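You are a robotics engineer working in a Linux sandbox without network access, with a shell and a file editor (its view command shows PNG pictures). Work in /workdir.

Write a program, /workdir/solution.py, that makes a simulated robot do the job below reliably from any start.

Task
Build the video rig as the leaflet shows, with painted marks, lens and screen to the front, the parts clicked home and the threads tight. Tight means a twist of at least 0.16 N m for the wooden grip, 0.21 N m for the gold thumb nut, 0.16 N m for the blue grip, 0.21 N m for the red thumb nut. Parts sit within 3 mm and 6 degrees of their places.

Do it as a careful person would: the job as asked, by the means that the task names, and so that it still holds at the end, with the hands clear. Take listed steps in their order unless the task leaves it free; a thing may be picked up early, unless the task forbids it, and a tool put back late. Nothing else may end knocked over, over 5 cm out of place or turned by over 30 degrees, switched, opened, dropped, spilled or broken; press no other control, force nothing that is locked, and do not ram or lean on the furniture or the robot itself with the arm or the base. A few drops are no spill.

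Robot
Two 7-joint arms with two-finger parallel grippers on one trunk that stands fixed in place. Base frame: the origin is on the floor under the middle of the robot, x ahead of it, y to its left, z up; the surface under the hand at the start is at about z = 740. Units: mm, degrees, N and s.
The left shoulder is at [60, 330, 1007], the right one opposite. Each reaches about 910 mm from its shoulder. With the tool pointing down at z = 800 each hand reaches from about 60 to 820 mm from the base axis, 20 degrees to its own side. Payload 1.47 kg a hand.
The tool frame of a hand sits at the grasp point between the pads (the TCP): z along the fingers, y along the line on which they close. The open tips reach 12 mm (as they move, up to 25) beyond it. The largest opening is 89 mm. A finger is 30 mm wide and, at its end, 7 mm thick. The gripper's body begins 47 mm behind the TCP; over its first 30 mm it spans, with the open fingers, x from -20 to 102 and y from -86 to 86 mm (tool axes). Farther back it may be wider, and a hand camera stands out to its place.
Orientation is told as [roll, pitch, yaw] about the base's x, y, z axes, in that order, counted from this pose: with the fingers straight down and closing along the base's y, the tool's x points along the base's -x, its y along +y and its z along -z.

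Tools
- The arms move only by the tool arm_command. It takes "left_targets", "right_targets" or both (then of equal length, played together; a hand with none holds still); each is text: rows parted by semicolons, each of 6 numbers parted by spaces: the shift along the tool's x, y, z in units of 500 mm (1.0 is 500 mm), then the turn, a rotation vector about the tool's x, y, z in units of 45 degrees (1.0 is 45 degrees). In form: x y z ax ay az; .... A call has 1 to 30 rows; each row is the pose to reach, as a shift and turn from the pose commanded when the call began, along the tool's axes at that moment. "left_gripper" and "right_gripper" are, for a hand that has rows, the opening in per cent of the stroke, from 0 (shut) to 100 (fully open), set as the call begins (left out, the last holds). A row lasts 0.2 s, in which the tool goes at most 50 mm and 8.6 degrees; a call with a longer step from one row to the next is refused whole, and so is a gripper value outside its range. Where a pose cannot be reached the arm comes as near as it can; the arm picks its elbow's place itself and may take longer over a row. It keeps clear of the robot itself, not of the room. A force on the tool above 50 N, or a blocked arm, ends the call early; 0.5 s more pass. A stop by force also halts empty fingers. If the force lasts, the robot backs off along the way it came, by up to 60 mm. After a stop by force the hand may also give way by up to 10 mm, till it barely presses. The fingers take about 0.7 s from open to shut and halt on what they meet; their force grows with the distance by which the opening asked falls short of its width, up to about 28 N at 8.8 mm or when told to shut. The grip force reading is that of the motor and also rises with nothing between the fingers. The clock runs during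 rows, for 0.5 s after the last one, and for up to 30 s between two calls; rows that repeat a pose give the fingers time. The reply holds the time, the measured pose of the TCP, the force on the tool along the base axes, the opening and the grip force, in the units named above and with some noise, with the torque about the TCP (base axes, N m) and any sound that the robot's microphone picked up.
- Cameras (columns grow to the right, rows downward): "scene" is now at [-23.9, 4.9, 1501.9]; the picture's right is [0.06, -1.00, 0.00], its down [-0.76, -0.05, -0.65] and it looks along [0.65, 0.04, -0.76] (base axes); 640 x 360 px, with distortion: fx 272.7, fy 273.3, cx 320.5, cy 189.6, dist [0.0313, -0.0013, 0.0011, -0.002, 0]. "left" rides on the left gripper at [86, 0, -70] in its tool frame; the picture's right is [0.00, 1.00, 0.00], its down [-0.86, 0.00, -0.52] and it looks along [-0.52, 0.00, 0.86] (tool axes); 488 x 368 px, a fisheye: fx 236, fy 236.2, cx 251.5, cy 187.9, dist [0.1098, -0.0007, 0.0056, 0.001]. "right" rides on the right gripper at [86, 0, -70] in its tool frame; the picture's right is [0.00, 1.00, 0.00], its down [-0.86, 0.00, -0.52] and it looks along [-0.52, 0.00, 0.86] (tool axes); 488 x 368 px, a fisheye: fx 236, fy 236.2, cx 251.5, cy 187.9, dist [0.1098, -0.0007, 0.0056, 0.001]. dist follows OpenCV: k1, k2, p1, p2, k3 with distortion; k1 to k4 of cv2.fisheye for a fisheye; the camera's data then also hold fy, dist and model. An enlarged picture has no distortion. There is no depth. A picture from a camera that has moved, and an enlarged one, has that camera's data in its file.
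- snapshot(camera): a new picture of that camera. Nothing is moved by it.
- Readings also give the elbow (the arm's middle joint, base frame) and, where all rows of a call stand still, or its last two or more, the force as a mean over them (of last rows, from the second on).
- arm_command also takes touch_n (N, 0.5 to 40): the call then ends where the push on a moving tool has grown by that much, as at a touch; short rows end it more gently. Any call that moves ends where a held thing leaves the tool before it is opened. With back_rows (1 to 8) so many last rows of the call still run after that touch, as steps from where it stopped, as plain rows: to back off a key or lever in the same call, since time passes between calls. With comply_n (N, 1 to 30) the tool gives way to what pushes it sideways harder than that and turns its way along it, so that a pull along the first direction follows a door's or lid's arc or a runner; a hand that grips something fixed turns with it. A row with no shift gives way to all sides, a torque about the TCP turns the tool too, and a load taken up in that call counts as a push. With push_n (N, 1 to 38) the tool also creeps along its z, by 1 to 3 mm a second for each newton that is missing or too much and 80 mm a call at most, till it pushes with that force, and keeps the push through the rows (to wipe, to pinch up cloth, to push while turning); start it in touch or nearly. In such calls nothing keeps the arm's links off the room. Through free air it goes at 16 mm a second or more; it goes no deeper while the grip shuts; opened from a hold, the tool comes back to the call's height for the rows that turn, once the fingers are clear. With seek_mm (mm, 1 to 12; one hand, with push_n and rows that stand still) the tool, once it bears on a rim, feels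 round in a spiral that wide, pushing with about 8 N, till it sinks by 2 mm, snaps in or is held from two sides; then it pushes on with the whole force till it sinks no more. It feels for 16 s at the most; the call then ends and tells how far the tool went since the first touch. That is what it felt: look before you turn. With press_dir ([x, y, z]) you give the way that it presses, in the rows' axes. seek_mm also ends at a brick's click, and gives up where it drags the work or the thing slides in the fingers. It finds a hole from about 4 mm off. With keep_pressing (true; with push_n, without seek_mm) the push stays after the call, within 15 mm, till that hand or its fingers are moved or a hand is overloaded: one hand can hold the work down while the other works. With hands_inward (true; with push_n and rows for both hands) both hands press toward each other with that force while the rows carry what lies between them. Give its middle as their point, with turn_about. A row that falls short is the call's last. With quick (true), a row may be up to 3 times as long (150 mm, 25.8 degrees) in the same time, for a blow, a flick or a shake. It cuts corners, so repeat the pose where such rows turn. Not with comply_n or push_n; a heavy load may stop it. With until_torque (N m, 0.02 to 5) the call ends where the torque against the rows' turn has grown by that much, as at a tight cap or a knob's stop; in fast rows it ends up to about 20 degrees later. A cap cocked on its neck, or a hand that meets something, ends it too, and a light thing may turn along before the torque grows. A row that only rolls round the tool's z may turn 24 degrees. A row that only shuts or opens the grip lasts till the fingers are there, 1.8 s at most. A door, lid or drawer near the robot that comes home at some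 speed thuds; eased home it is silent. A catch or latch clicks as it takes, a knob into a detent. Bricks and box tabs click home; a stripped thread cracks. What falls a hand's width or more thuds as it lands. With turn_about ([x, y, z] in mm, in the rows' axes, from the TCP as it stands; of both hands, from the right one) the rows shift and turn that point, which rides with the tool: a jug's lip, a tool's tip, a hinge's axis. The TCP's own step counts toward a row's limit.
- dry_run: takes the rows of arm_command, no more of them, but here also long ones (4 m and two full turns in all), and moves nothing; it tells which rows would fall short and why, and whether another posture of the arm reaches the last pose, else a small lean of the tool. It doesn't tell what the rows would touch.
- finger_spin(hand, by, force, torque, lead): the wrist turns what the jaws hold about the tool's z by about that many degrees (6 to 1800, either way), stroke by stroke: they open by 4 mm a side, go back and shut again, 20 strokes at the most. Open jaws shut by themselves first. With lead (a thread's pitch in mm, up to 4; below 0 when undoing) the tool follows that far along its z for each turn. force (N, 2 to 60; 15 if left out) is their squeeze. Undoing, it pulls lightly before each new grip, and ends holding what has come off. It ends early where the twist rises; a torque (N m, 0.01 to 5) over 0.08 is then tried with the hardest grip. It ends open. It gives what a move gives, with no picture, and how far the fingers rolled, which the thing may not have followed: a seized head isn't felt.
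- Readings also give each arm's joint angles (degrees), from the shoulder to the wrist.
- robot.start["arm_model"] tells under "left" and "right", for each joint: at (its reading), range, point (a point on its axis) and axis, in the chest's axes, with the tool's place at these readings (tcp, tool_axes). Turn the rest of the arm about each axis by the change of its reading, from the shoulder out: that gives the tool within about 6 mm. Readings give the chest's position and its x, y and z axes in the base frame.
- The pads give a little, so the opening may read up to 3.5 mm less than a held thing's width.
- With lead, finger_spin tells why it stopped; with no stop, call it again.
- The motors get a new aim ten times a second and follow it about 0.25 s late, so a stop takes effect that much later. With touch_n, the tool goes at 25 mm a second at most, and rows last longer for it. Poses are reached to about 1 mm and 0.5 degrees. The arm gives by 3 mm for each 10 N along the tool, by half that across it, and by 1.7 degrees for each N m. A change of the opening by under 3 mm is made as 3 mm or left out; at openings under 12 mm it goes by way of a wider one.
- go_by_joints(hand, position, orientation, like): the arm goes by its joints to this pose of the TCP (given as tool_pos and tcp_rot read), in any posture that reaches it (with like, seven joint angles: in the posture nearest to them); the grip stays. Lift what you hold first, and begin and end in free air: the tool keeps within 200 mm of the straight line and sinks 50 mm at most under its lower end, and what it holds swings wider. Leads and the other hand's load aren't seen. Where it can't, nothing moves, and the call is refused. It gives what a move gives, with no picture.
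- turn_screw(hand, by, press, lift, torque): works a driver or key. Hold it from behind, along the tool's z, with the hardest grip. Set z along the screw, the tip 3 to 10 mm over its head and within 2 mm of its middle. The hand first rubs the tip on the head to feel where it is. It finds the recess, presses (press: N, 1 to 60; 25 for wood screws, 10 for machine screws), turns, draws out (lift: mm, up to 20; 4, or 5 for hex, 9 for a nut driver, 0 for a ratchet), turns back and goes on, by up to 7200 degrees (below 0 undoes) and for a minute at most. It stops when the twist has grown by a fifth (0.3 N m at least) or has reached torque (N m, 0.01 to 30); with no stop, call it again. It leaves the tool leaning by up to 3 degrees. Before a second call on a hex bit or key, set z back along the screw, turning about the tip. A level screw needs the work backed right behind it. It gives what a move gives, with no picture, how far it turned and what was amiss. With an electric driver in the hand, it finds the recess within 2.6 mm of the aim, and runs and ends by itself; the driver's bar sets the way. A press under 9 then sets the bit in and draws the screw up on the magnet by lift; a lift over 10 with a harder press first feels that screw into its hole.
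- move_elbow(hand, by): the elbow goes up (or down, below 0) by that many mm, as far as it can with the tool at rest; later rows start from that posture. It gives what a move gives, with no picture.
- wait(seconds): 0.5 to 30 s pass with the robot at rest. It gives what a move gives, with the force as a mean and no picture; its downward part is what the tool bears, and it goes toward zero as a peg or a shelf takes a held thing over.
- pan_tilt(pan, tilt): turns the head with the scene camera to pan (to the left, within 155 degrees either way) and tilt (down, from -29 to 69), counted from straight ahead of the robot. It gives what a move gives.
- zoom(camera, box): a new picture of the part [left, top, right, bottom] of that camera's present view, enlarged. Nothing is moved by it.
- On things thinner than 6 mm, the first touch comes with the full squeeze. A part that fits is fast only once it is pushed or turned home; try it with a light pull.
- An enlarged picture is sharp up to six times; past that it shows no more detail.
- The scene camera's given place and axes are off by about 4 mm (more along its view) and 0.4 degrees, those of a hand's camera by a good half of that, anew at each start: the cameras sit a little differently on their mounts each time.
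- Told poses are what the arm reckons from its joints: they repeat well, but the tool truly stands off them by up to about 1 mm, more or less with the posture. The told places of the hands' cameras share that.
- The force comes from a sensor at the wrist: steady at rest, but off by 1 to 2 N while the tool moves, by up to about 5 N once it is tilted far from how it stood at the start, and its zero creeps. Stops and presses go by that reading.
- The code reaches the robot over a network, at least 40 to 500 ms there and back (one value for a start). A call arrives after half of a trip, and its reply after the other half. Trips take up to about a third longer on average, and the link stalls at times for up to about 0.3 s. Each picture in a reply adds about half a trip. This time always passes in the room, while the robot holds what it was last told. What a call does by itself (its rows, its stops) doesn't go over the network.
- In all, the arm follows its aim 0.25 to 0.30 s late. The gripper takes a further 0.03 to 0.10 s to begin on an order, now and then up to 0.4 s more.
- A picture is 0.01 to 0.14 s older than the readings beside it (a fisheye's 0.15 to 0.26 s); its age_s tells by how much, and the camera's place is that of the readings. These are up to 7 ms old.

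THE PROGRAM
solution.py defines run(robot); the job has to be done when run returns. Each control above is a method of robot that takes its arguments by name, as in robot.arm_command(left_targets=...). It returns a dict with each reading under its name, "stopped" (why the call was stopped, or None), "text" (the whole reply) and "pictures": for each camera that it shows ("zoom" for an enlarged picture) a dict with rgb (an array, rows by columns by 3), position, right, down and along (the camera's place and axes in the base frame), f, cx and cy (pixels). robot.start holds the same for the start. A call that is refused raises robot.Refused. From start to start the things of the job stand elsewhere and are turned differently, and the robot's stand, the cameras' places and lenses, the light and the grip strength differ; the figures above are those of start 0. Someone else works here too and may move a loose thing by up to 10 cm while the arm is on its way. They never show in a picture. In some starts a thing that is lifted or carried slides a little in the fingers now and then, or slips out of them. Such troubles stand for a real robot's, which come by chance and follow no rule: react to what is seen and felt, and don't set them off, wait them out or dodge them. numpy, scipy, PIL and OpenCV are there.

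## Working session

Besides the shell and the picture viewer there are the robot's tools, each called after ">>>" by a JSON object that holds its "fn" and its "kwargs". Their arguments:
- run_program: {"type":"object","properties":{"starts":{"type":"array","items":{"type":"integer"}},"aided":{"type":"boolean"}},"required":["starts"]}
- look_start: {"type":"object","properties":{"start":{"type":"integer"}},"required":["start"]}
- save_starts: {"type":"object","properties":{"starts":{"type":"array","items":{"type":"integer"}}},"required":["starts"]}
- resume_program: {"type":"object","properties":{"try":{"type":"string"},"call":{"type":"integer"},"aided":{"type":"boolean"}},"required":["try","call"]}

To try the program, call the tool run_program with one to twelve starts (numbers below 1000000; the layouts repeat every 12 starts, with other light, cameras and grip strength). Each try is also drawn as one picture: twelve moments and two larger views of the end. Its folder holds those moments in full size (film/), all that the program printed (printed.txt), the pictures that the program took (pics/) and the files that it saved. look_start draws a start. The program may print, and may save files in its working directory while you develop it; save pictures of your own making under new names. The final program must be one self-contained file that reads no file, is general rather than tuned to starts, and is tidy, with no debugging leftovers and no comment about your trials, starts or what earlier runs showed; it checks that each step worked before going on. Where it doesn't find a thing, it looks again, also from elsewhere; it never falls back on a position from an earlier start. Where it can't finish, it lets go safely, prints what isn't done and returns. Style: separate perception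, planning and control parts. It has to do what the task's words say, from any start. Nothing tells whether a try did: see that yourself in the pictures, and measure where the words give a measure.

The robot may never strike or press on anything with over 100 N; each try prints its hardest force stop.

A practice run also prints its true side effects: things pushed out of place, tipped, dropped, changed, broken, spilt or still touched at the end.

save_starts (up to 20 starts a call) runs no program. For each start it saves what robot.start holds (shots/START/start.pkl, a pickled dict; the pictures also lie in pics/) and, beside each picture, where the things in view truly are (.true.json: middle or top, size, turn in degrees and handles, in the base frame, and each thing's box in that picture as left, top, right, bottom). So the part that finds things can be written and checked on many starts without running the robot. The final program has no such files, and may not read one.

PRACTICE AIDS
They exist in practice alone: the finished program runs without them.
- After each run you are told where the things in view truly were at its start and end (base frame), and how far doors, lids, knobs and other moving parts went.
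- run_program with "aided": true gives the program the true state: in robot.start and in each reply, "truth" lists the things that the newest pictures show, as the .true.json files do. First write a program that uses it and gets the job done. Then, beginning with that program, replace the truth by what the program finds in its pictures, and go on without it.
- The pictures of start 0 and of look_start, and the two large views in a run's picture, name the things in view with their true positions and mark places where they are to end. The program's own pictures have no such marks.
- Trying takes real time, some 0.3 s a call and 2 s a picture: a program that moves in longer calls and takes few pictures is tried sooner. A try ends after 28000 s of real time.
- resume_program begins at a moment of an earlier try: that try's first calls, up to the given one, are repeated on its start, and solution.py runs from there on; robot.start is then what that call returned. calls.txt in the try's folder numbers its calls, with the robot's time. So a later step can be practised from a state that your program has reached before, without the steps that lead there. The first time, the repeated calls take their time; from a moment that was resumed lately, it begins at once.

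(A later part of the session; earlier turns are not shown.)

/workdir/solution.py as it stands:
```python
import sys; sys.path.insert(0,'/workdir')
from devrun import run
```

```bash
cd /workdir && cat src/g_control.py
```

```text
# ======================================================================================================
# Control
# ======================================================================================================

class Slipped(Trouble):
    """The hand has lost what it held."""


class Arms:
    """The robot's readings and its moves."""

    def __init__(self, robot):
        self.robot, self.readings = robot, robot.start
        self.clicks, self.pressing = 0, 0.0

    def call(self, name, **arguments):
        """Runs a control of the robot, and returns why it stopped early, if it did."""
        try:
            reply = getattr(self.robot, name)(**arguments)
        except self.robot.Refused as refusal:
            raise Trouble(str(refusal)) from refusal
        self.readings = {**self.readings, **reply}
        self.clicks += bool(re.search(r"heard:.*(snap|click)", reply["text"]))
        return reply["stopped"]

    def tool(self, hand):
        turn = Rotation.from_euler("xyz", self.readings[f"{hand}_tcp_rot"], degrees=True).as_matrix()
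        return pose(self.readings[f"{hand}_tool_pos"], turn @ DOWN)

    def opening(self, hand):
        return float(np.clip(self.readings[f"{hand}_gripper_width"], 0, STROKE))

    def bodies(self, camera):
        """The convex bodies of the robot that may stand in this camera's way."""
        found, cube = [], corners(np.array([[(-55.0,) * 3, (55.0,) * 3]]))[0]
        for hand in HANDS:
            tool, boxes = self.tool(hand), hand_boxes(self.opening(hand))
            if hand == camera:
                boxes = finger_boxes(self.opening(hand))
                boxes[:, 0, 2] = np.maximum(boxes[:, 0, 2], -85)
            elif camera == "scene":
                joints = [shoulder(hand), self.readings[f"{hand}_elbow"], posture(hand, tool)[2], apply(tool, -250 * Z)]
                found += [np.vstack([a + cube, b + cube]) for a, b in zip(joints, joints[1:])]
            else:
                continue
            found += list(apply(tool, np.vstack([corners(boxes), corners(boxes) * [1, -1, 1]])))
        return found

    def command(self, steps, opening=None, **options):
        """One call; steps holds, by hand, the poses to pass in the frame of the tool as it stands."""
        for hand, poses in steps.items():
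            rows = np.c_[poses[:, :3, 3] / 500, rotvec(poses[:, :3, :3]) / 45]
            options[f"{hand}_targets"] = ";".join(" ".join(f"{value:.6f}" for value in row) for row in rows)
            if opening is not None:
                options[f"{hand}_gripper"] = float(np.clip(100 * opening / STROKE, 0, 100))
        return self.call("arm_command", **options)

    def follow(self, hand, poses, opening=None, **options):
        """Passes through the poses; returns why it stopped early, if it did."""
        start = self.tool(hand)
        while len(poses):
            steps = inv(start) @ poses[:30]
            steps = steps[np.maximum.accumulate(gap(steps, np.eye(4))[1]) < 168]
            stopped = self.command({hand: steps}, opening, **options)
            if stopped:
                return stopped
            start, poses, opening = poses[len(steps) - 1], poses[len(steps):], None
        return None

    def move(self, hand, T, step=30.0, **options):
        return self.follow(hand, line(self.tool(hand), T, step), **options)

    def stay(self, hand, rows=2, opening=None, **options):
        return self.command({hand: np.tile(np.eye(4), (rows, 1, 1))}, opening, **options)

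    def push(self, hand, force, rows=6):
        """Presses straight down with this force, giving way to the sides."""
        self.pressing = force
        self.stay(hand, rows, push_n=force, comply_n=1, press_dir=(-self.tool(hand)[2, :3]).tolist())

    def press(self, hand, forces, floor):
        """Presses harder and harder, till there is a click or the tool has sunk to this level."""
        clicks = self.clicks
        for force in forces:
            if self.clicks == clicks and self.tool(hand)[2, 3] > floor:
                self.push(hand, force, 8)

    def ease_off(self, hand):
        """Takes the push away in steps; the bent arm would skid if it straightened at once."""
        while self.pressing > 1:
            self.push(hand, 0.42 * self.pressing if self.pressing > 4.5 else 1)

    def go_by_joints(self, hand, T):
        """Takes up a pose in free air with the elbow up and the wrist unwound."""
        away = T[:3, 3] - shoulder(hand)
        like = [-SIDE[hand] * np.degrees(np.arctan2(away[1], away[0])), 10, 0, 100, 0, 70, SIDE[hand] * posture(hand, T)[1]]
        turn = Rotation.from_matrix(T[:3, :3] @ DOWN).as_euler("xyz", degrees=True)
        self.call("go_by_joints", hand=hand, position=T[:3, 3].tolist(), orientation=turn.tolist(), like=np.array(like).tolist())


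class Eyes:
    """Takes enlarged pictures of places in the room."""

    def __init__(self, arms):
        self.arms = arms
        self.lenses = dict(arms.robot.start["pictures"])
        self.mounts = {camera: np.eye(4) for camera in ("scene",) + HANDS}

    def face_table(self):
        self.arms.call("pan_tilt", pan=0, tilt=50)
        self.lenses["scene"] = self.arms.robot.snapshot(camera="scene")["pictures"]["scene"]

    def bounds(self, camera, points):
        """The corners of the box that points take up in a camera's plain picture."""
        lens = self.lenses[camera]
        if camera == "scene":
            local = (points - lens["position"]) @ np.c_[lens["right"], lens["down"], lens["along"]]
            flat = local[:, :2] / local[:, 2:]
        else:
            local = apply(inv(self.arms.tool(camera) @ HAND_CAMERA), points)
            flat = unit(local[:, :2]) * np.radians(np.minimum(angle(local, Z), 42))[:, None]
        pixels = flat * (1 + lens["dist"][0] * np.sum(flat ** 2, 1, keepdims=True)) * lens["f"] + [lens["cx"], lens["cy"]]
        return pixels.min(0), pixels.max(0)

    def picture(self, camera, low, high):
        size = np.array(self.lenses[camera]["rgb"].shape[1::-1])
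        half = np.clip((high - low) / 2, size / 12 if camera == "scene" else 50, size / 2)
        middle = np.clip((low + high) / 2, half, size - half)
        shot = self.arms.robot.zoom(camera=camera, box=np.r_[middle - half, middle + half].round().astype(int).tolist())
        return Picture(shot["pictures"]["zoom"], camera, self.mounts[camera], self.arms.bodies(camera))

    def close_up(self, camera, place, radius):
        return self.picture(camera, *self.bounds(camera, place + radius * sphere(40)))

    def tiles(self, camera, region, levels, columns, rows):
        """Pictures that together cover a region of the table."""
        low, high = self.bounds(camera, np.array(list(itertools.product(*region, levels)), float))
        low, high = np.maximum(low, 0), np.minimum(high, self.lenses[camera]["rgb"].shape[1::-1])
        size = (high - low) / [columns, rows]
        return [self.picture(camera, low + size * cell - 2, low + size * cell + size + 2)
                for cell in itertools.product(range(columns), range(rows))]


def parked(hand):
    return upright_tool((300, 620 * SIDE[hand], 1060), 180 + 50 * SIDE[hand])


@dataclass
class Grip:
    """A part in a hand; its pose is in the tool's frame."""
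    hand: str
    load: Thing
    grasp: np.record


class Hands:
    """Moves the hands about the scene, one at a time, and takes and leaves things."""

    def __init__(self, arms, scene):
        self.arms, self.scene = arms, scene
        self.grip = None

    def held(self):
        return Thing(self.grip.load.part, self.arms.tool(self.grip.hand) @ self.grip.load.pose)

    def check_grip(self):
        """Raises Slipped if the fingers have closed on nothing; the part is then believed to lie below."""
        if self.grip and self.arms.opening(self.grip.hand) < max(self.grip.grasp.width - 6, 0.3 * self.grip.grasp.width):
            self.scene.loose[self.grip.load.part] = self.held()
            self.grip = None
            raise Slipped("it slipped out of the fingers")

    def park(self, hand):
        if gap(self.arms.tool(hand), parked(hand))[0] > 20:
            self.travel(hand, parked(hand), alone=True)

    def travel(self, hand, T, opening=None, alone=False):
        """Goes to a pose over the things that are in the way, once the other hand is out of it."""
        arms = self.arms
        if not alone:
            self.park(HANDS[1 - HANDS.index(hand)])
        load = self.grip.load if self.grip and self.grip.hand == hand else None
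        path = route(hand, arms.tool(hand), T, self.scene.obstacles(), max(arms.opening(hand), opening or 0), load)
        stopped = arms.follow(hand, np.array([*path, T]), opening)
        self.check_grip()
        if stopped or np.greater(gap(arms.tool(hand), T), (12, 5)).any():
            raise Trouble(f"the hand did not get there ({stopped})")

    def withdraw(self, hand, by=45.0):
        """Draws the hand back along its fingers."""
        self.arms.move(hand, raised(hand, backed(self.arms.tool(hand), by), 0), 15)

    def take(self, hand, thing, grasp):
        """From in front of a thing: reaches in, shuts the fingers and lifts it."""
        arms, tool = self.arms, thing.pose @ grasp.pose
        arms.move(hand, backed(tool, STANDOFF - 22))
        arms.move(hand, backed(tool, 1), 5, touch_n=4)
        if gap(arms.tool(hand), tool)[0] > 4.5:
            raise Trouble("the fingers met something on their way in")
        if gap(arms.tool(hand), tool)[0] > 0.9:
            arms.move(hand, tool)
        arms.stay(hand, 1, grasp.width - 10)
        if not -4.5 < arms.opening(hand) - grasp.width < 2.5 or arms.opening(hand) < 0.3 * grasp.width:
            arms.stay(hand, 1, arms.opening(hand) + 14)
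            raise Trouble("the fingers did not find it as thick as it is")
        local = inv(arms.tool(hand)) @ thing.pose
        squared = turned(local, aligning(local[:3, :3] @ grasp.pose[:3, 1], Y), apply(local, grasp.centre))
        self.grip = Grip(hand, Thing(thing.part, shifted(squared, -apply(squared, grasp.centre)[1] * Y)), grasp)
        del self.scene.loose[thing.part]
        stopped = arms.move(hand, shifted(arms.tool(hand), LIFT * Z), 7, touch_n=14)
        self.check_grip()
        if stopped:
            raise Trouble("it is caught on something")

    def let_go(self, spread):
        """Opens the fingers and returns the thing as it was left."""
        thing, (hand, width) = self.held(), (self.grip.hand, self.grip.grasp.width)
        self.arms.stay(hand, 1, width + spread)
        self.grip = None
        return thing

    def set_down(self, T):
        """From above: lowers the held part onto the ground in this pose, lets go and withdraws."""
        arms, hand = self.arms, self.grip.hand
        tool = T @ inv(self.grip.load.pose)
        arms.move(hand, shifted(tool, 4 * Z), 6, touch_n=4) or arms.move(hand, shifted(tool, -5 * Z), 1.2, touch_n=2.5)
        self.check_grip()
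        thing = self.let_go(11.0)
        self.scene.loose[thing.part] = Thing(thing.part, self.scene.ground.settled(thing.part, thing.pose))
        self.withdraw(hand, STANDOFF)

    def height(self, seat):
        return self.held().pose[2, 3] - seat[2, 3]

    def engage(self, seat, deepest):
        """From above its seat: lowers the held part into the mouth, trying beside it if it lands on the rim."""
        arms, hand, part = self.arms, self.grip.hand, self.grip.load.part
        tool, clicks = seat @ inv(self.grip.load.pose), arms.clicks
        for offset in SEARCH:
            aim = shifted(tool, seat[:3, :2] @ offset)
            arms.move(hand, shifted(aim, (part.entry + 4) * Z), 8)
            arms.move(hand, shifted(aim, max(part.entry - 7, deepest) * Z), 1.5, touch_n=3)
            inside = part.entry - (2 if part.entry < SHALLOW else 4)
            arms.press(hand, (4, 9, 15) if part.entry < SHALLOW else (4,), tool[2, 3] + inside - 1)
            self.check_grip()
            if arms.clicks > clicks or self.height(seat) < inside:
                return
            arms.ease_off(hand)
            arms.move(hand, shifted(arms.tool(hand), 4 * Z))
        raise Trouble("it does not go in")

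    def insert(self, seat, rise):
        """Puts the held part in, down to this height over its seat; all the way down, it is pushed till it clicks."""
        arms, hand, part = self.arms, self.grip.hand, self.grip.load.part
        deepest, clicks = max(rise, part.travel), arms.clicks
        self.engage(seat, deepest)
        for _ in range(4):
            if self.height(seat) > deepest + 1.5 and part.entry >= SHALLOW and arms.clicks == clicks:
                arms.ease_off(hand)
                if arms.move(hand, shifted(arms.tool(hand), (deepest - self.height(seat)) * Z), 3, touch_n=4):
                    arms.push(hand, 5)
                    if self.height(seat) < deepest + 7:
                        break
        if rise == 0 and arms.clicks == clicks:
            centred = part.joint == "click" and np.linalg.norm(self.grip.grasp.centre[:2] - part.press[:2]) < 12
            forces = [force for force in ((5, 10, 15, 20, 25) if centred else (4,)) if force > arms.pressing]
            arms.press(hand, forces, arms.tool(hand)[2, 3] - self.height(seat) - 2.5)
        arms.ease_off(hand)
        self.check_grip()
        return arms.clicks > clicks

    def press_home(self, hand, tool):
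        """From just above: presses with shut fingertips till the part clicks."""
        arms, clicks = self.arms, self.arms.clicks
        arms.move(hand, shifted(tool, -2 * Z), 1.5, touch_n=3)
        arms.press(hand, (7, 15, 23, 30, 36), tool[2, 3] - 5)
        arms.ease_off(hand)
        arms.move(hand, raised(hand, shifted(arms.tool(hand), 45 * Z), 0), 12)
        return arms.clicks > clicks

    def screw_on(self, torque):
        """Starts the held part on its thread under a light push, then spins it till it is tight."""
        arms, hand = self.arms, self.grip.hand
        arms.push(hand, 6)
        arms.command({hand: pose(R=rot(np.outer(np.arange(1, 13) * 13.5, Z)))}, push_n=6, comply_n=1)
        arms.ease_off(hand)
        for _ in range(4):
            stopped = arms.call("finger_spin", hand=hand, by=900, force=20, torque=torque, lead=THREAD_PITCH)
            if stopped or "stopped" in arms.readings["text"]:
                break
        thing, self.grip = self.held(), None
        return thing, "torque asked for" in arms.readings["text"]


SHALLOW = 9.0               # in joints less deep than this, the catch begins right at the mouth
THREAD_PITCH = 1.27
SEARCH = [np.zeros(2)] + [radius * np.array([np.cos(a), np.sin(a)])
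                          for radius, count in ((1.0, 4), (1.9, 6)) for a in np.arange(count) * 2 * np.pi / count]
```

```bash
cd /workdir && cat src/h_job.py
```

```text
# ======================================================================================================
# The job
# ======================================================================================================

TABLE_LEVEL = 740.5
BUILD_X = 592.0             # the base plate is drawn this near, so that both arms reach the top of the rig


class Blocked(Trouble):
    """No grasp of a part is free."""


class Survey:
    """Looks the table over with all three cameras."""

    def __init__(self, arms, eyes):
        self.arms, self.eyes = arms, eyes

    def overview(self, region):
        """Views of a region from the head and from above; the hands begin and end parked."""
        pictures = self.eyes.tiles("scene", region, (TABLE_LEVEL, TABLE_LEVEL + 110), 3, 2)
        for hand in HANDS:
            middle = np.mean(region[1]) + SIDE[hand] * np.ptp(region[1]) / 4
            for x, tilt in ((520, 10), (640, 30)):
                R = rot(-tilt * Y) @ rot(180 * Z) @ DOWN
                self.arms.go_by_joints(hand, pose((x, middle, 1180) - R @ HAND_CAMERA[:3, 3], R))
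                pictures += [self.eyes.picture(hand, np.array([left, 30]), np.array([left + 186, 216])) for left in (70, 247)]
            self.arms.go_by_joints(hand, parked(hand))
        return pictures

    def plate_views(self, plate, ground):
        """Close pictures of the base plate from many sides, by both hands."""
        target, pictures = apply(plate.pose, 12 * Z), []
        for hand in HANDS:
            tools = viewpoints(hand, target, 300, Obstacles(ground, [plate.skin]))
            for tool in sorted(varied(tools[(tools[:, 2, 3] > 935) & (tools[:, 0, 3] < 700)], 4), key=lambda T: posture(hand, T)[1]):
                above = shifted(tool, (-30, 0, 70))
                self.arms.go_by_joints(hand, above)
                self.arms.follow(hand, np.array([*line(above, tool), tool]))
                pictures.append(self.eyes.close_up(hand, target, 135))
                self.arms.move(hand, above)
            self.arms.go_by_joints(hand, parked(hand))
        return pictures

    def first_look(self):
        """Finds the ground, the base plate and the parts, and on the way how the cameras sit."""
        for hand in HANDS:
            self.arms.go_by_joints(hand, parked(hand))
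        self.eyes.face_table()
        pictures = self.overview(((330, 900), (-560, 600)))
        ground = find_ground([Evidence(picture) for picture in pictures], TABLE_LEVEL)
        views = [Evidence(picture, ground) for picture in pictures]
        sighting = find_upright(PLATE, views, ground, [], ((450, 800), (-300, 300)))
        if sighting is None:
            raise Trouble("the base plate is not in view")
        close = [self.eyes.close_up("scene", sighting.thing.middle, 110)] + self.plate_views(sighting.thing, ground)
        pairs = [(picture, plate_in(picture, ground, sighting.thing)) for picture in close]
        pairs = [pair for pair in pairs if pair[1] is not None]
        if len(pairs) < 5:
            raise Trouble("the base plate is not seen well enough")
        where, self.eyes.mounts = calibrate(pairs, TABLE_LEVEL)
        for picture in pictures:
            picture.pose = picture.told @ self.eyes.mounts[picture.camera]
        plate = Thing(PLATE, where)
        ground = find_ground([Evidence(picture) for picture in pictures], where[2, 3] - MAT_THICKNESS)
        scene = Scene(ground, {PLATE: plate}, {}, [], np.zeros((0, 3)), pose((min(BUILD_X, where[0, 3]), *where[1:3, 3])))
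        views = [Evidence(picture, ground, [plate]) for picture in pictures]
        leaflet = find_upright(LEAFLET, views, ground, [plate], ((700, 1000), (-300, 300)))
        if leaflet:
            scene.fixtures.append(leaflet.thing)
            for view in views:
                view.claim(leaflet.thing)
        sides = ground.mat(110)[:, 1]
        found = find_all(KIT, views, ground, scene.things(), ((320, 920), (sides.min(), sides.max())))
        scene.loose = {thing.part: thing for thing in found}
        scene.clutter = find_clutter(views, ground, scene.things(), ((260, 1000), (-800, 800)))
        return scene


class Builder:
    """Puts the parts in, one after the other, checking each step."""

    def __init__(self, arms, eyes, scene):
        self.arms, self.eyes, self.scene = arms, eyes, scene
        self.hands = Hands(arms, scene)
        self.home = scene.rig[PLATE].pose
        self.oriented = set()       # the parts whose marks have been made out
        self.shunned = []           # grasps that failed, as hand and tool pose

    # ---- Looking

    def pictures(self, hand, place, radius):
        return [self.eyes.close_up(camera, place, radius) for camera in (hand, "scene")]

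    def views(self, pictures, part):
        return [Evidence(picture, self.scene.ground, self.scene.things(part)) for picture in pictures]

    def note(self, thing, views):
        """Takes down where a loose part lies and which way it faces."""
        thing, sure = facing(thing, views, self.scene.things(thing.part))
        self.scene.loose[thing.part] = thing
        if sure:
            self.oriented.add(thing.part)
        return thing

    def look_again(self, hand, part):
        """Looks at a loose part from where the hand is; it may have been moved."""
        scene, thing = self.scene, self.scene.loose[part]
        views = self.views(self.pictures(hand, thing.middle, part.shape.radius + 28), part)
        seen = recheck(thing, views, scene.ground, scene.things(part))
        return self.note(seen, views) if seen else self.search(part)

    def look_round(self, place, radius, count):
        """Pictures of a place from the head and from several sides."""
        hand = min(HANDS, key=lambda h: np.linalg.norm(place - shoulder(h)) - 60 * (gap(self.arms.tool(h), parked(h))[0] > 20))
        pictures = []
        for tool in varied(viewpoints(hand, place, 130 + 1.3 * radius, self.scene.obstacles()), count):
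            with suppress(Trouble):
                self.hands.travel(hand, tool, STROKE)
                pictures.append(self.eyes.close_up(hand, place, radius))
        self.hands.park(hand)
        return pictures + [self.eyes.close_up("scene", place, radius)]

    def search(self, part):
        """Finds a part that is not where it was: first round that place, then on the whole table."""
        scene = self.scene
        self.oriented.discard(part)
        lost = scene.loose.pop(part, None)
        for wide in (False, True) if lost else (True,):
            if wide:
                region = (240, 1020), (-780, 780)
                for hand in HANDS:
                    self.hands.park(hand)
                pictures = Survey(self.arms, self.eyes).overview(region)
            else:
                place = np.r_[lost.middle[:2], scene.ground.level + 20]
                region, pictures = around(place, 150), self.look_round(place, 130 + part.shape.radius / 2, 2)
            views = self.views(pictures, part)
            for thing in find_all([part], views, scene.ground, scene.things(), region):
                views = self.views(self.look_round(thing.middle, part.shape.radius + 28, 2), part)
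                seen = recheck(thing, views, scene.ground, scene.things())
                if seen:
                    return self.note(seen, views)
        raise Trouble("it is nowhere to be seen")

    def make_out_mark(self, part):
        """Looks at a part from the sides where its mark may be, till it is sure which way it faces."""
        scene = self.scene
        for twin in part.twins if len(part.twins) > 1 else ():
            thing = scene.loose[part]
            if part in self.oriented:
                break
            place, normal = apply(thing.pose @ twin, part.mark_place), (thing.pose @ twin)[:3, :3] @ part.mark_normal
            options = []
            for hand in HANDS if normal[2] > -0.3 else ():
                for tool in viewpoints(hand, place, 190, scene.obstacles(), (35, 50, 70)):
                    eye = (tool @ HAND_CAMERA)[:3, 3]
                    options.append((angle(eye - place, normal) + np.linalg.norm(place - shoulder(hand)) / 15, hand, tool, eye))
            for _, hand, tool, eye in sorted(options, key=lambda option: option[0]):
                if angle(eye - place, normal) < 62 and unhidden((place + 2 * normal)[None], eye, scene.things(part))[0]:
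                    self.hands.travel(hand, tool, STROKE)
                    self.look_again(hand, part)
                    break

    def look_in_hand(self, place, radius):
        """Sees how the held part lies in the hand; returns the guess of it and the views."""
        grip, scene = self.hands.grip, self.scene
        tool = self.arms.tool(grip.hand)
        views = [Evidence(picture) for picture in self.pictures(grip.hand, place, radius)]
        guess = fit_in_hand(self.hands.held(), tool, views, scene.things())
        if guess.support > 0.4:
            grip.load.pose = inv(tool) @ guess.pose
        return guess, views

    def find_rig(self, pictures, others=()):
        """Brings the rig's place up to date; if it has been moved, looks for it."""
        scene = self.scene
        if fit_rig(scene, pictures, [*scene.loose.values(), *others]) <= 0.45:
            plate = scene.rig[PLATE]
            pictures = self.eyes.tiles("scene", around(plate.middle, 260), (plate.middle[2], plate.middle[2] + 200), 2, 1)
            views = [Evidence(picture, scene.ground, scene.fixtures) for picture in pictures]
            sighting = find_upright(whole_rig(scene), views, scene.ground, [], around(plate.middle, 120))
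            if sighting:
                scene.move_rig(sighting.thing.pose)
            raise Trouble("the rig is not where it was")

    # ---- Moving loose parts

    def plan(self, part, aside):
        for spread in (11.0, 6.0):
            transfer = Regrasps(self.scene.loose[part], self.scene, self.shunned, spread).first_transfer(aside)
            if transfer:
                return transfer
        raise Blocked("no grasp is free")

    def pick_up(self, part, aside=False):
        """Takes a part as its next transfer demands, after a fresh look; returns that transfer."""
        scene, hands = self.scene, self.hands
        if part not in scene.loose:
            self.search(part)
        for _ in range(5):
            transfer = self.plan(part, aside)
            hand, grasp = transfer.hand, transfer.grasp
            try:
                hands.travel(hand, backed(transfer.source @ grasp.pose, STANDOFF), grasp.width + transfer.spread)
                stand = self.arms.tool(hand)
                sources = self.look_again(hand, part).pose @ part.spins
                source = sources[gap(sources, transfer.source)[1].argmin()]
                tool = source @ grasp.pose
                if (np.less(gap(tool, transfer.source @ grasp.pose), (9, 10)).all() and gap(stand, self.arms.tool(hand))[0] < 1
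                        and np.isfinite(table_cost(scene.obstacles(part), hand, tool, grasp.width, transfer.spread - 2))):
                    hands.take(hand, Thing(part, source), grasp)
                    return transfer
            except Slipped:
                raise
            except Trouble:
                self.shunned.append((hand, transfer.source @ grasp.pose))
                raise
        raise Trouble("it does not lie as it seemed to")

    def put_down(self, target=None):
        """Puts the held part down in this pose, or else wherever that is easiest."""
        hands, scene, grip = self.hands, self.scene, self.hands.grip
        for _ in range(3):
            if target is None or not fits_there(grip, target, scene):
                target = easiest_rest(grip, hands.held(), scene)
            above = shifted(target, 14 * Z)
            hands.travel(grip.hand, above @ inv(grip.load.pose))
            self.look_in_hand(hands.held().middle, grip.load.part.shape.radius + 15)
            if np.less(gap(hands.held().pose, above), (9, 8)).all() and fits_there(grip, target, scene):
                break
        hands.set_down(target)

    def persist(self, step, tries):
        """Repeats a step till it tells that it is done, clearing up after each trouble."""
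        trouble = Trouble("it took too many moves")
        for _ in range(tries):
            try:
                if step():
                    return
            except Trouble as latest:
                trouble = latest
                self.recover()
        raise trouble

    def recover(self):
        """Puts down what is held, and gets the hands into free air."""
        for hand in HANDS:
            if gap(self.arms.tool(hand), parked(hand))[0] > 20:
                grip = self.hands.grip
                if grip is None:
                    self.hands.withdraw(hand)
                    continue
                with suppress(Slipped):
                    self.arms.move(hand, raised(hand, shifted(self.arms.tool(hand), 20 * Z), 0), 7, touch_n=14)
                    self.put_down()

    def move_aside(self, part, depth=0):
        """Puts a part down somewhere free; tells whether that is done, or only room was made for it."""
        try:
            transfer = self.pick_up(part, aside=True)
        except Blocked:
            if depth > 1:
                raise
            return self.make_room(part, depth + 1)
        self.put_down(transfer.target)
        return True

    def make_room(self, part, depth=0):
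        """Moves away a neighbour that keeps the fingers from a part."""
        for other in neighbours(self.scene.loose[part], self.scene):
            with suppress(Blocked):
                self.move_aside(other.part, depth + 1)
                return False
        raise Blocked("no grasp is free")

    def clear_away(self, bar_too, *but):
        """Moves the parts that lie where the rig will need the room."""
        for part in list(self.scene.loose):
            if part not in but and in_the_way(self.scene.loose[part].skin, self.scene, bar_too).any():
                self.persist(partial(self.move_aside, part), 5)

    # ---- Moving the base plate

    def draw_plate_near(self):
        """Takes the base plate by its front frame and slides it to the site."""
        arms, hands, scene = self.arms, self.hands, self.scene
        plate, width = scene.rig[PLATE], 60.4
        if np.less(gap(plate.pose, scene.site), (10, 3)).all():
            return True
        hand = "left" if plate.pose[1, 3] > 0 else "right"
        grasp = upright_tool((FRONT_X, 0, 12 + fingertip(width + 10)), 90 * SIDE[hand])
        hands.travel(hand, backed(plate.pose @ grasp, STANDOFF), width + 10)
        self.find_rig(self.pictures(hand, plate.middle, 130))
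        arms.move(hand, backed(plate.pose @ grasp, 7), 20)
        arms.move(hand, backed(plate.pose @ grasp, -4), 1.2, touch_n=3)
        arms.move(hand, backed(arms.tool(hand), fingertip(width) - fingertip(width + 10) + 1.6))
        arms.stay(hand, 1, width - 10)
        if abs(arms.opening(hand) - width) < 4:
            held = inv(arms.tool(hand)) @ plate.pose
            arms.move(hand, scene.site @ inv(held), 6, touch_n=25)
            scene.move_rig(arms.tool(hand) @ held)
        arms.stay(hand, 1, width + 10)
        hands.withdraw(hand, STANDOFF)
        self.find_rig(self.pictures(hand, plate.middle, 130))
        return np.less(gap(plate.pose, scene.site), (10, 3)).all()

    # ---- Building

    def aim(self, target):
        """Brings the held part over its seat and lines it up by eye; returns the seat."""
        hands, scene, grip = self.hands, self.scene, self.hands.grip
        part = grip.load.part
        parent, hover = PARTS[part.parent], pose((part.entry + HOVER) * Z)
        hands.travel(grip.hand, shifted(target @ hover @ inv(grip.load.pose), 10 * Z))
        for _ in range(4):
            mouth = apply(scene.seat(part), (part.entry + 0.35 * part.shape.high[2]) * Z)
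            guess, views = self.look_in_hand(mouth, part.shape.radius + 32)
            pictures = [view.picture for view in views]
            if guess.support < 0.4 or gap(facing(guess.things[0], views, scene.things())[0].pose, guess.pose)[1] > 90:
                raise Trouble("it is not in the hand as it should be")
            self.find_rig(pictures, guess.things)
            seats = fit_pair(guess, scene.rig[parent], pictures, scene.things(parent)) @ part.spins
            seat = seats[gap(seats, guess.pose)[1].argmin()]
            grip.load.pose = inv(self.arms.tool(grip.hand)) @ guess.pose
            off, turn = gap(guess.pose, seat @ hover)
            if off < 2.5 and turn < 2:
                return seat
            tool = seat @ hover @ inv(grip.load.pose)
            if turn > 25 or not reaches(grip.hand, tool, 2, 160) or scene.obstacles().room(grip.hand, tool, grip.grasp.width) < 1:
                break
            self.arms.follow(grip.hand, np.array([*line(self.arms.tool(grip.hand), tool, 10), tool]))
            hands.check_grip()
        raise Trouble("it cannot be lined up in this grasp")

    def put_in(self, target):
        hands, scene, grip = self.hands, self.scene, self.hands.grip
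        part, hand = grip.load.part, grip.hand
        seat = self.aim(target)
        rise = shortfall(scene.obstacles(), hand, seat @ inv(grip.load.pose), grip.grasp.width, part, 0.7)
        if rise is None:
            raise Trouble("the fingers have no room at the seat")
        done = hands.insert(seat, rise) or part.joint == "lay"
        if part.joint == "thread":
            thing, done = hands.screw_on(1.5 * part.tight)
        else:
            thing = hands.let_go(release_spread(grip.grasp.width))
        scene.loose[part] = thing
        hands.withdraw(hand)
        if part.joint == "click" and not done:
            hand, tool = plan_press(Thing(part, seat), scene.obstacles(part), [hand, HANDS[1 - HANDS.index(hand)]])
            self.arms.stay(grip.hand, 1, 0)
            hands.travel(hand, shifted(tool, (max(thing.pose[2, 3] - seat[2, 3], 0) + 9) * Z), 0)
            done = hands.press_home(hand, tool)
        del scene.loose[part]
        self.inspect(Thing(part, seat), hand, done)
        scene.rig[part] = Thing(part, scene.seat(part))
        return True

    def inspect(self, thing, hand, done):
        scene, part = self.scene, thing.part
        pictures = self.pictures(hand, thing.middle, part.shape.radius + 30)
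        self.find_rig(pictures, [thing])
        guess = Guess([Thing(part, scene.seat(part))], [1.5, 1.5, 3, 2, 2, 2])
        fit_edges([guess], pictures, scene.things(), (4, 3, 2, 1.3))
        parent = PARTS[part.parent]
        fit_pair(guess, scene.rig[parent], pictures, scene.things(parent))
        return guess

    def advance(self, part):
        """Takes a part one transfer further; tells whether it is built in."""
        if part not in self.scene.loose:
            self.search(part)
        self.make_out_mark(part)
        try:
            transfer = self.pick_up(part)
        except Blocked:
            return self.make_room(part)
        return self.put_in(transfer.target) if transfer.final else self.put_down(transfer.target)

    def build_in(self, part):
        if part.joint == "lay":
            self.clear_away(True, part)
        self.shunned.clear()
        self.persist(partial(self.advance, part), 7)


def run(robot):
    arms = Arms(robot)
    eyes = Eyes(arms)
    builder = Builder(arms, eyes, Survey(arms, eyes).first_look())
    builder.clear_away(False)
    builder.persist(builder.draw_plate_near, 4)
    for part in KIT:
        builder.build_in(part)
```

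```bash
cd /workdir && cat src/d_perception.py src/e_tracking.py; cat devrun.py
```

```text
# ======================================================================================================
# Perception: pictures, and fitting models to their edges
# ======================================================================================================

def corners(boxes):
    """The eight corners of each box."""
    pick = np.array(list(itertools.product((0, 1), repeat=3)))
    return boxes[:, pick, np.arange(3)]


class Picture:
    """An enlarged picture, with the convex bodies of the robot that may stand in its way."""

    def __init__(self, shot, camera, mount, robot_bodies):
        axes = Rotation.from_matrix(np.c_[shot["right"], shot["down"], shot["along"]]).as_matrix()
        self.camera, self.rgb, self.f, self.centre = camera, shot["rgb"], shot["f"], np.array([shot["cx"], shot["cy"]])
        self.size = np.array(self.rgb.shape[1::-1])
        self.told = pose(shot["position"], axes)
        self.pose = self.told @ mount
        self.free = ~self.outline(robot_bodies, 1.5)

    @property
    def eye(self):
        return self.pose[:3, 3]

    def project(self, points):
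        """The pixel of each point, and the size of a pixel there."""
        q = (points - self.eye) @ self.pose[:3, :3]
        depth = np.maximum(q[..., 2], 5.0)
        return q[..., :2] / depth[..., None] * self.f + self.centre, depth / self.f

    def inside(self, pixels, border=0):
        return ((pixels >= border) & (pixels <= self.size - 1 - border)).all(-1)

    def shows(self, points, border=3):
        pixels = self.project(points)[0]
        at = np.clip(np.round(pixels), 0, self.size - 1).astype(int)
        return self.inside(pixels, border) & self.free[at[..., 1], at[..., 0]]

    def outline(self, bodies, margin=0.0):
        """The mask of convex bodies given by their corners."""
        mask = np.zeros(self.rgb.shape[:2], np.uint8)
        for points in bodies:
            pixels, grain = self.project(points)
            if grain.max() * self.f > 10:
                hull = cv2.convexHull(np.round(np.clip(pixels, -2e4, 2e4)).astype(np.int32))
                cv2.fillConvexPoly(mask, hull, 1)
                cv2.polylines(mask, [hull], True, 1, int(min(2 * margin / grain.mean(), 20)) + 1)
        return mask > 0

    @cached_property
    def smooth(self):
        return cv2.GaussianBlur(np.sqrt(self.rgb.astype(np.float32)), (0, 0), 0.8)

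    def nearest_edges(self, pixels, normals, reach):
        """The offset along each normal to the likeliest edge within reach, and that edge's strength (0 to 1)."""
        steps = np.arange(-reach - 2, reach + 3, dtype=float)
        tangents = normals[:, ::-1] * [-1, 1]
        profile = 0
        for aside in (-1.5, 0, 1.5):
            grid = (pixels[:, None] + steps[:, None] * normals[:, None] + aside * tangents[:, None]).astype(np.float32)
            profile = profile + cv2.remap(self.smooth, grid, None, cv2.INTER_LINEAR, borderMode=cv2.BORDER_REPLICATE) / 3
        slope = np.linalg.norm(profile[:, 2:] - profile[:, :-2], axis=2)
        steps, middle = steps[2:-2], slope[:, 1:-1]
        peaks = (middle >= slope[:, 2:]) & (middle > slope[:, :-2])
        merit = peaks * np.minimum(middle, 1.5) * np.exp(-0.5 * (steps / (0.6 * reach)) ** 2)
        i, j = np.arange(len(pixels)), merit.argmax(1)
        a, b, c = slope[i, j], slope[i, j + 1], slope[i, j + 2]
        offsets = steps[j] + np.clip(0.5 * (a - c) / np.minimum(a - 2 * b + c, -1e-6), -1, 1)
        return offsets, np.clip((b - 0.2) / 0.5, 0, 1) * (merit.max(1) > 0)


@dataclass(eq=False)
class Thing:
    part: Part
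    pose: np.ndarray

    @property
    def middle(self):
        return apply(self.pose, self.part.shape.middle)

    @property
    def skin(self):
        return apply(self.pose, self.part.shape.skin)

    @property
    def bodies(self):
        shape = self.part.shape
        return [apply(self.pose, v) for v, _ in shape.pieces[:shape.solids]]

    def hides(self, points, eye):
        back = inv(self.pose)
        return self.part.shape.hides(apply(back, points), apply(back, eye))


def unhidden(points, eye, things):
    seen = np.ones(len(points), bool)
    if len(points):
        middle = points.mean(0)
        ray, spread = unit(eye - middle), np.linalg.norm(points - middle, axis=1).max()
        for thing in things:
            offset, room = thing.middle - middle, spread + thing.part.shape.radius
            if offset @ ray > -room and np.linalg.norm(np.cross(offset, ray)) < room:
                seen[seen] = ~thing.hides(points[seen], eye)
    return seen


class Guess:
    """Things that move as one, with how far off they may be: three shifts and three turns in the given frame."""

    def __init__(self, things, spread, frame=None):
        self.things = [Thing(thing.part, thing.pose) for thing in things]
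        self.spread = np.array(spread, float)
        self.frame = pose(things[0].middle) if frame is None else frame
        self.moved = np.zeros(6)
        self.doubt = self.spread        # what is left of the spread after a fit
        self.support = 0.0              # the share of its lines that the pictures show
        self.seen = 0.0                 # the length of its lines that were in view

    @property
    def pose(self):
        return self.things[0].pose

    def motion(self, steps):
        return self.frame @ pose(steps[..., :3], rot(steps[..., 3:])) @ inv(self.frame)

    def move(self, step):
        self.moved = self.moved + step
        for thing in self.things:
            thing.pose = self.motion(step) @ thing.pose


def levers(frame, points, normals):
    """How far shifts and turns of a frame move points along normals."""
    return np.c_[normals @ frame[:3, :3], np.radians(np.cross(points - frame[:3, 3], normals)) @ frame[:3, :3]]


def model_lines(thing, picture, others):
    """The points, directions and lengths of the lines that a thing should show in a picture."""
    shape = thing.part.shape
    pixel, grain = picture.project(thing.middle)
    if not picture.inside(pixel, -1.3 * shape.radius / grain):
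        return np.zeros((0, 3)), np.zeros((0, 3)), np.zeros(0)
    index, lengths = shape.visible_edges(apply(inv(thing.pose), picture.eye), 900 if shape.radius > 100 else 400)
    points, along = apply(thing.pose, shape.edge_points[index]), shape.edge_along[index] @ thing.pose[:3, :3].T
    keep = picture.shows(points)
    keep[keep] = unhidden(points[keep], picture.eye, others)
    lengths = lengths * np.linalg.norm(np.cross(unit(points - picture.eye), along), axis=1)
    return points[keep], along[keep], lengths[keep]


def fit_edges(guesses, pictures, others=(), reaches=(3, 2, 1.3, 0.8), sway=1.0):
    """Moves the guesses till their lines lie on the pictures' edges; each picture may be a little off, too."""
    sways = [0.6 if p.camera == "scene" else 0.15 + np.linalg.norm(p.eye - guesses[0].frame[:3, 3]) / 600 for p in pictures]
    spread = np.concatenate([g.spread for g in guesses] + [sway * np.repeat(sways, 2)])
    total = np.concatenate([g.moved for g in guesses] + [np.zeros(2 * len(pictures))])
    things = [thing for guess in guesses for thing in guess.things]
    lines = {}
    for turn, reach in enumerate(reaches):
        found = []
        for (g, guess), (p, picture) in itertools.product(enumerate(guesses), enumerate(pictures)):
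            for thing in guess.things:
                if turn % 2 == 0:
                    points, along, length = model_lines(thing, picture, [t for t in things if t is not thing] + list(others))
                    lines[thing, p] = apply(inv(thing.pose), points), along @ thing.pose[:3, :3], length
                points, along, length = lines[thing, p]
                if not len(points):
                    continue
                points, along = apply(thing.pose, points), along @ thing.pose[:3, :3].T
                normals = unit(np.cross(points - picture.eye, along))
                flat = normals @ picture.pose[:3, :2]
                pixels, grain = picture.project(points)
                own_sway = 6 * len(guesses) + 2 * p + np.arange(2)
                offsets, strength = picture.nearest_edges(pixels + total[own_sway] / grain[:, None], unit(flat),
                                                          max(2, int(np.ceil(reach / grain.mean()))))
                row = np.zeros((len(points), len(spread)))
                row[:, 6 * g:6 * g + 6], row[:, own_sway] = levers(guess.frame, points, normals), flat
                found.append((row, offsets * grain * np.linalg.norm(flat, axis=1), grain, length, strength, np.full(len(row), g)))
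        if not found:
            return
        rows, misses, grains, lengths, strengths, owners = map(np.concatenate, zip(*found))
        weights, step = strengths * lengths / 10 / (0.22 + 0.25 * grains) ** 2, np.zeros(len(spread))
        for _ in range(6):
            robust = weights / (1 + ((misses - rows @ step) / np.maximum(0.35 * reach, 0.4 * grains)) ** 2)
            normal = (rows.T * robust) @ rows + np.diag(spread ** -2.0)
            step = np.linalg.solve(normal, rows.T @ (robust * misses) - total / spread ** 2)
        total += step
        doubt = np.sqrt(np.diag(np.linalg.inv(normal)))
        close = np.abs(misses - rows @ step) < 0.4 + 0.5 * grains
        for g, guess in enumerate(guesses):
            guess.move(step[6 * g:6 * g + 6])
            guess.doubt, guess.seen = doubt[6 * g:6 * g + 6], lengths[owners == g].sum()
            guess.support = (lengths * strengths * close)[owners == g].sum() / max(guess.seen, 1e-6)


# ======================================================================================================
# Perception: keeping track of things
# ======================================================================================================

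def recheck(thing, views, ground, others):
    """A loose thing as fresh views show it at about the same place, or None if it is not there."""
    kept = best_sighting(thing.part, [thing.pose], views, ground, others)
    fresh = reconsider(thing, views, ground, others)
    best = kept if kept and (fresh is None or kept.merit > 0.88 * fresh.merit) else fresh
    return best.thing if best and best.quality > 0.5 else None


def facing(thing, views, others):
    """Of the poses that differ only by the place of its mark, the one that the views bear out; and if they are sure."""
    twins = [Thing(thing.part, thing.pose @ T) for T in thing.part.twins]
    shown = np.array([mark_shown(twin, views, others) for twin in twins])
    best = shown.argmax() if shown.max() > shown[0] + 0.2 else 0
    return twins[best], shown[best] - np.delete(shown, best).max(initial=-1) > 0.45


def fit_in_hand(thing, tool, views, others):
    """A guess of a held thing, fitted to the views; it may have slid or swung between the pads."""
    part, frame, spread = thing.part, tool @ pose(12 * Z), np.array([4, 0.4, 4, 0.8, 6, 0.8])

    def merit(poses):
        area, length, _, lines = agreement(part, poses, views)
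        return area / (0.2 * part.shape.radius + 2) + length - 0.1 * lines

    steps = np.random.default_rng(0).normal(0, 1, (1500, 6)) * [5, 0, 5, 0, 11, 0]
    poses = Guess([thing], spread, frame).motion(steps) @ thing.pose
    rated = []
    for bonus, T in [(1.1, thing.pose)] + [(1.0, T) for _, T in distinct(part, zip(merit(poses), poses), 3, 6)]:
        guess = Guess([Thing(part, T)], spread, frame)
        fit_edges([guess], [view.picture for view in views], others, (4, 3, 2, 1.3, 0.8))
        rated.append((bonus * (merit(guess.pose[None])[0] + guess.seen * (guess.support - 0.4)), guess))
    return max(rated, key=lambda pair: pair[0])[1]


def fit_rig(scene, pictures, others):
    """Fits the rig as one body, if it is about where it was; returns the share of its lines that are then seen."""
    plate, guesses = scene.rig[PLATE].pose, []
    for offset in itertools.product((0, -6, 6), (0, -6, 6), [0]):
        things = [Thing(thing.part, shifted(thing.pose, offset)) for thing in scene.rig.values()]
        guesses.append(Guess(things, [4, 4, 0.3, 0.1, 0.1, 1.5], plate))
        fit_edges(guesses[-1:], pictures, others, (4, 3, 2, 1.3, 0.8))
        if guesses[-1].support > 0.62:
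            break
    best = max(guesses, key=lambda guess: guess.support)
    if best.support > 0.45:
        scene.move_rig(best.pose)
    return best.support


def fit_pair(held, parent, pictures, others):
    """Fits a guess of a part together with the thing that takes it, so that their relation is exact; returns its seat."""
    seat = parent.pose @ pose(held.things[0].part.seat)
    holder = Guess([parent], [0.8, 0.8, 0.5, 0.3, 0.3, 0.7], seat)
    fit_edges([held, holder], pictures, others, (1.6, 1.2, 0.8, 0.8))
    return holder.pose @ pose(held.things[0].part.seat)


def whole_rig(scene):
    """What has been built so far as one part, in the base plate's frame."""
    back = inv(scene.rig[PLATE].pose)
    return Part("rig", [(apply(back @ thing.pose, points), colour)
                        for thing in scene.rig.values() for points, colour in thing.part.model], fixed=True)
"""dev wrapper: logging, checkpoints, overlays. solution.py = `from devrun import run`"""
import sys,os,pickle,time,traceback,types,io
sys.path.insert(0,'/workdir')
import rig
from rig import *
import dd
CFG={};exec(open('/workdir/dev.cfg').read(),CFG)
LOG=open('log.txt','w',buffering=1)
def f1(v):return '('+' '.join('%.1f'%x for x in np.ravel(v))+')'
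class St:n=0;t=0;truth={};builder=None;depth=0;short=[];z0=None
def log(*a):print(St.n,*a,file=LOG)
class Proxy:
    def __init__(s,r):s.r=r;s.start=r.start;s.Refused=r.Refused
    def __getattr__(s,name):
        def f(**k):
            try:r=getattr(s.r,name)(**k)
            except s.r.Refused as e:St.n+=1;log('  REFUSED',name,e);raise
            St.n+=1
            for t in r.get('truth',[]) or []:St.truth[t['name']]=t
            if name in('zoom','snapshot'):return r
            St.t=r.get('t',St.t)
            hs=[h for h in HANDS if h+'_targets' in k or k.get('hand')==h]
            o={a:(round(b,1) if isinstance(b,float) else b) for a,b in k.items() if not a.endswith('targets') and a not in('hand','comply_n','position','orientation','like','press_dir')}
            keys=('t:','left_','right_','chest','head ')
            ex=[re.sub(r'stopped in row (\d+).*by as much.*',r'touch\1',x)[:110] for x in r['text'].split('\n') if x and not x.startswith(keys) and 'joints allow' not in x]
            for h in hs:log('  ',h[0],name[:4] if name!='arm_command' else 'r%d'%(k[h+'_targets'].count(';')+1),' '.join('%s=%s'%(a.replace(h+'_',''),b) for a,b in o.items()),f1(r[h+'_tool_pos']) if St.z0 is None else '@'+f1(r[h+'_tool_pos']-St.z0),f1(r[h+'_tcp_rot']),'F',f1(r[h+'_contact_force']),'T'+' '.join('%.2f'%x for x in r[h+'_ft_torque']) if 'push_n' in k or name=='finger_spin' else '','w',r[h+'_gripper_width'],*ex)
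            return r
        return f
class Pk(pickle.Pickler):
    def persistent_id(s,o):
        if isinstance(o,Part) and (o.name in PARTS or o is LEAFLET):return o.name
        if isinstance(o,Proxy):return '@robot'
def dump(o,fn):
    with open(fn,'wb') as f:Pk(f).dump(o)
def undump(fn,robot=None):
    class U(pickle.Unpickler):
        def persistent_load(s,n):return robot if n=='@robot' else PARTS.get(n,LEAFLET)
    return U(open(fn,'rb')).load()
def err(t):
    tr=St.truth.get(dd.NM.get(t.part.name,t.part.name))
    if not tr:return ''
    v=apply(t.pose,t.part.shape.vertices);return 'err'+f1((v.min(0)+v.max(0))/2-tr['centre'])
def desc(t):return '%s %s up%s yaw %.0f %s'%(t.part.name[:6],f1(t.middle),'('+' '.join('%.2f'%x for x in t.pose[2,:3])+')',np.degrees(np.arctan2(-t.pose[0,1],t.pose[1,1])),err(t))
def overlay(tag,pics,things):
    ims=[]
    for p in pics[:4]:
        im=dd.draw(p,things,im=(255*(p.rgb/255.)**.65).astype(np.uint8));im=dd.up(p,im) if p.camera!='scene' else im
        c=np.zeros((488,im.shape[1],3),np.uint8);c[:min(488,im.shape[0])]=im[:488];ims.append(c)
    os.makedirs('ov',exist_ok=True);cv2.imwrite('ov/%04d_%s.jpg'%(St.n,tag),np.hstack(ims)[...,::-1])
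def wrap(owner,name,after=None,before=None):
    f=getattr(owner,name)
    def g(*a,**k):
        if before:before(*a,**k)
        t=time.process_time()
        try:r=f(*a,**k)
        except Trouble as e:
            St.z0=None
            if not getattr(e,'told',0):e.told=1;log('TROUBLE in',name,':',e);St.short.append('%d %s:%s'%(St.n,name,str(e)[:60]))
            raise
        if after:after(r,*a,**k)
        return r
    setattr(owner,name,g)
def keep(tag,*o):
    if CFG.get('keep'):
        os.makedirs('k',exist_ok=True)
        def strip(p):
            q=copy.copy(p);q.__dict__.pop('smooth',None);return q
        dump([[strip(p) for p in x] if isinstance(x,list) and x and isinstance(x[0],Picture) else x for x in o],'k/%04d_%s.pkl'%(St.n,tag))
def a_recheck(r,thing,views,ground,others):
    pics=[v.picture for v in views]
    log(' recheck',desc(r) if r else 'NONE','moved'+f1(gap(r.pose@r.part.spins@pose(r.part.shape.middle),thing.pose@pose(r.part.shape.middle))[0].min()) if r else '');overlay('look',pics,[r or thing]);keep('look',thing,pics,ground,others)
wrap(rig,'recheck',a_recheck)
def a_facing(r,thing,views,others):
    if thing.part.mark:log(' facing',f1([mark_shown(Thing(thing.part,thing.pose@T),views,others) for T in thing.part.twins]),'sure' if r[1] else 'unsure')
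wrap(rig,'facing',a_facing)
def a_inhand(g,thing,tool,views,others):
    a,b=inv(tool)@thing.pose,inv(tool)@g.pose;m=thing.part.shape.middle
    log(' inhand sup %.2f seen %.0f'%(g.support,g.seen),'d',f1(apply(b,m)-apply(a,m)),f1(rotvec(b[:3,:3]@a[:3,:3].T)),'doubt',f1(g.doubt),err(g.things[0]));overlay('hand',[v.picture for v in views],g.things);keep('hand',thing,tool,[v.picture for v in views],others)
wrap(rig,'fit_in_hand',a_inhand)
def a_rig(r,scene,pics,others):log(' rig %.2f'%r,f1(scene.rig[PLATE].pose[:3,3]),'%.1f'%rotvec(scene.rig[PLATE].pose[:3,:3])[2],err(scene.rig[PLATE]))
wrap(rig,'fit_rig',a_rig)
def a_pair(r,held,parent,pics,others):
    nom=parent.pose@pose(held.things[0].part.seat);seats=r@held.things[0].part.spins;S=seats[gap(seats,held.pose)[1].argmin()];d=inv(S)@held.pose
    log(' pair seat-nominal',f1((inv(nom)@r)[:3,3]),f1(rotvec((inv(nom)@r)[:3,:3])),'held-seat',f1(held.pose[:3,3]-S[:3,3]),f1(rotvec(held.pose[:3,:3]@S[:3,:3].T)))
    overlay('pair',pics,held.things+[Thing(parent.part,r@inv(pose(held.things[0].part.seat)))])
wrap(rig,'fit_pair',a_pair)
def a_plan(tr,s,part,aside):
    a,b=tr.source@tr.grasp.pose,tr.target@tr.grasp.pose
    log('PLAN',part.name,tr.hand,'xyz'[np.abs(tr.grasp.pose[:3,1]).argmax()],tr.grasp.width,'lean %.0f/%.0f'%(lean(a),lean(b)),'final' if tr.final else 'to '+f1(tr.target[:3,3]),'cost %.1f'%tr.cost,'centre',f1(tr.grasp.centre))
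wrap(Builder,'plan',a_plan)
def b_insert(s,seat,rise):St.z0=(seat@inv(s.grip.load.pose))[:3,3];log(' insert rise',rise,'tool at seat',f1(St.z0))
def a_insert(r,s,seat,rise):St.z0=None;log(' inserted',r,'height %.1f'%s.height(seat))
wrap(Hands,'insert',a_insert,b_insert)
def a_inspect(g,s,thing,hand,done):log(' INSPECT',thing.part.name,'done',done,'sup %.2f seen %.0f'%(g.support,g.seen),'doubt',f1(g.doubt),err(g.things[0]),St.truth.get(dd.NM.get(thing.part.name,thing.part.name),{}).get('foot_top_z'));St.short.append('%s%s'%(thing.part.name[:3],'+' if done else '-'))
wrap(Builder,'inspect',a_inspect)
wrap(Hands,'press_home',lambda r,*a:log(' pressed',r),lambda s,h,tool:log(' press at',f1(tool[:3,3])))
for o,ns in((Hands,'travel take set_down screw_on'),(Builder,'search find_rig aim put_in put_down pick_up recover persist')):
    for n in ns.split():wrap(o,n)
class Stop(BaseException):pass
Arms.pressing=0.0
def check(tag):
    dump((St.builder,St.n),'ck_%s.pkl'%tag);log('CHECKPOINT',tag,'t %.0f cpu %.0f'%(St.t,time.process_time()))
    if tag==CFG.get('until'):raise Stop()
def run(robot):
    px=Proxy(robot);t0=time.time()
    try:
        if CFG.get('resume') and robot.start.get('t',1)!=0:
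            b,St.n=undump(CFG['resume'],px);St.builder=b
            for k,v in Builder(b.arms,b.eyes,b.scene).__dict__.items():b.__dict__.setdefault(k,v)
        else:
            arms=Arms(px);eyes=Eyes(arms);St.builder=b=Builder(arms,eyes,Survey(arms,eyes).first_look())
            for t in b.scene.things():log('  found',desc(t))
            check('s')
        if 'script' in CFG:CFG['script'](b,globals())
        else:
            if len(b.scene.rig)==1:b.clear_away(False);b.persist(b.draw_plate_near,4)
            for i,part in enumerate(KIT):
                if part in b.scene.rig or PARTS[part.parent] not in b.scene.rig or i in CFG.get('skip',()):continue
                if part.joint=='lay' and not(KIT[9] in b.scene.rig and KIT[10] in b.scene.rig):continue
                check('%02d'%i);log('=====',part.name)
                try:b.build_in(part)
                except Trouble as e:
                    log('FAILED',part.name,e);St.short.append('FAILED '+part.name)
                    if b.hands.grip:raise
            check('20')
            if hasattr(b,'finish'):b.finish()
    except Stop:pass
    except Exception:log(traceback.format_exc());print(traceback.format_exc()[-500:])
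    print('built',len(St.builder.scene.rig)-1 if St.builder else None,'calls',St.n,'real %.0f'%(time.time()-t0),' '.join(x for x in St.short if not x[0].isdigit()),'troubles',sum(x[0].isdigit() for x in St.short))
def true(b,*names,tag=None):
    p=b.eyes.close_up('scene',b.scene.rig[PLATE].middle+60*Z,170)
    for n in names:
        t=St.truth.get(dd.NM.get(n,n));log('TRUE',n,t and {k:v for k,v in t.items() if k not in('name','box')})
    if tag:overlay(tag,[p],[])
```

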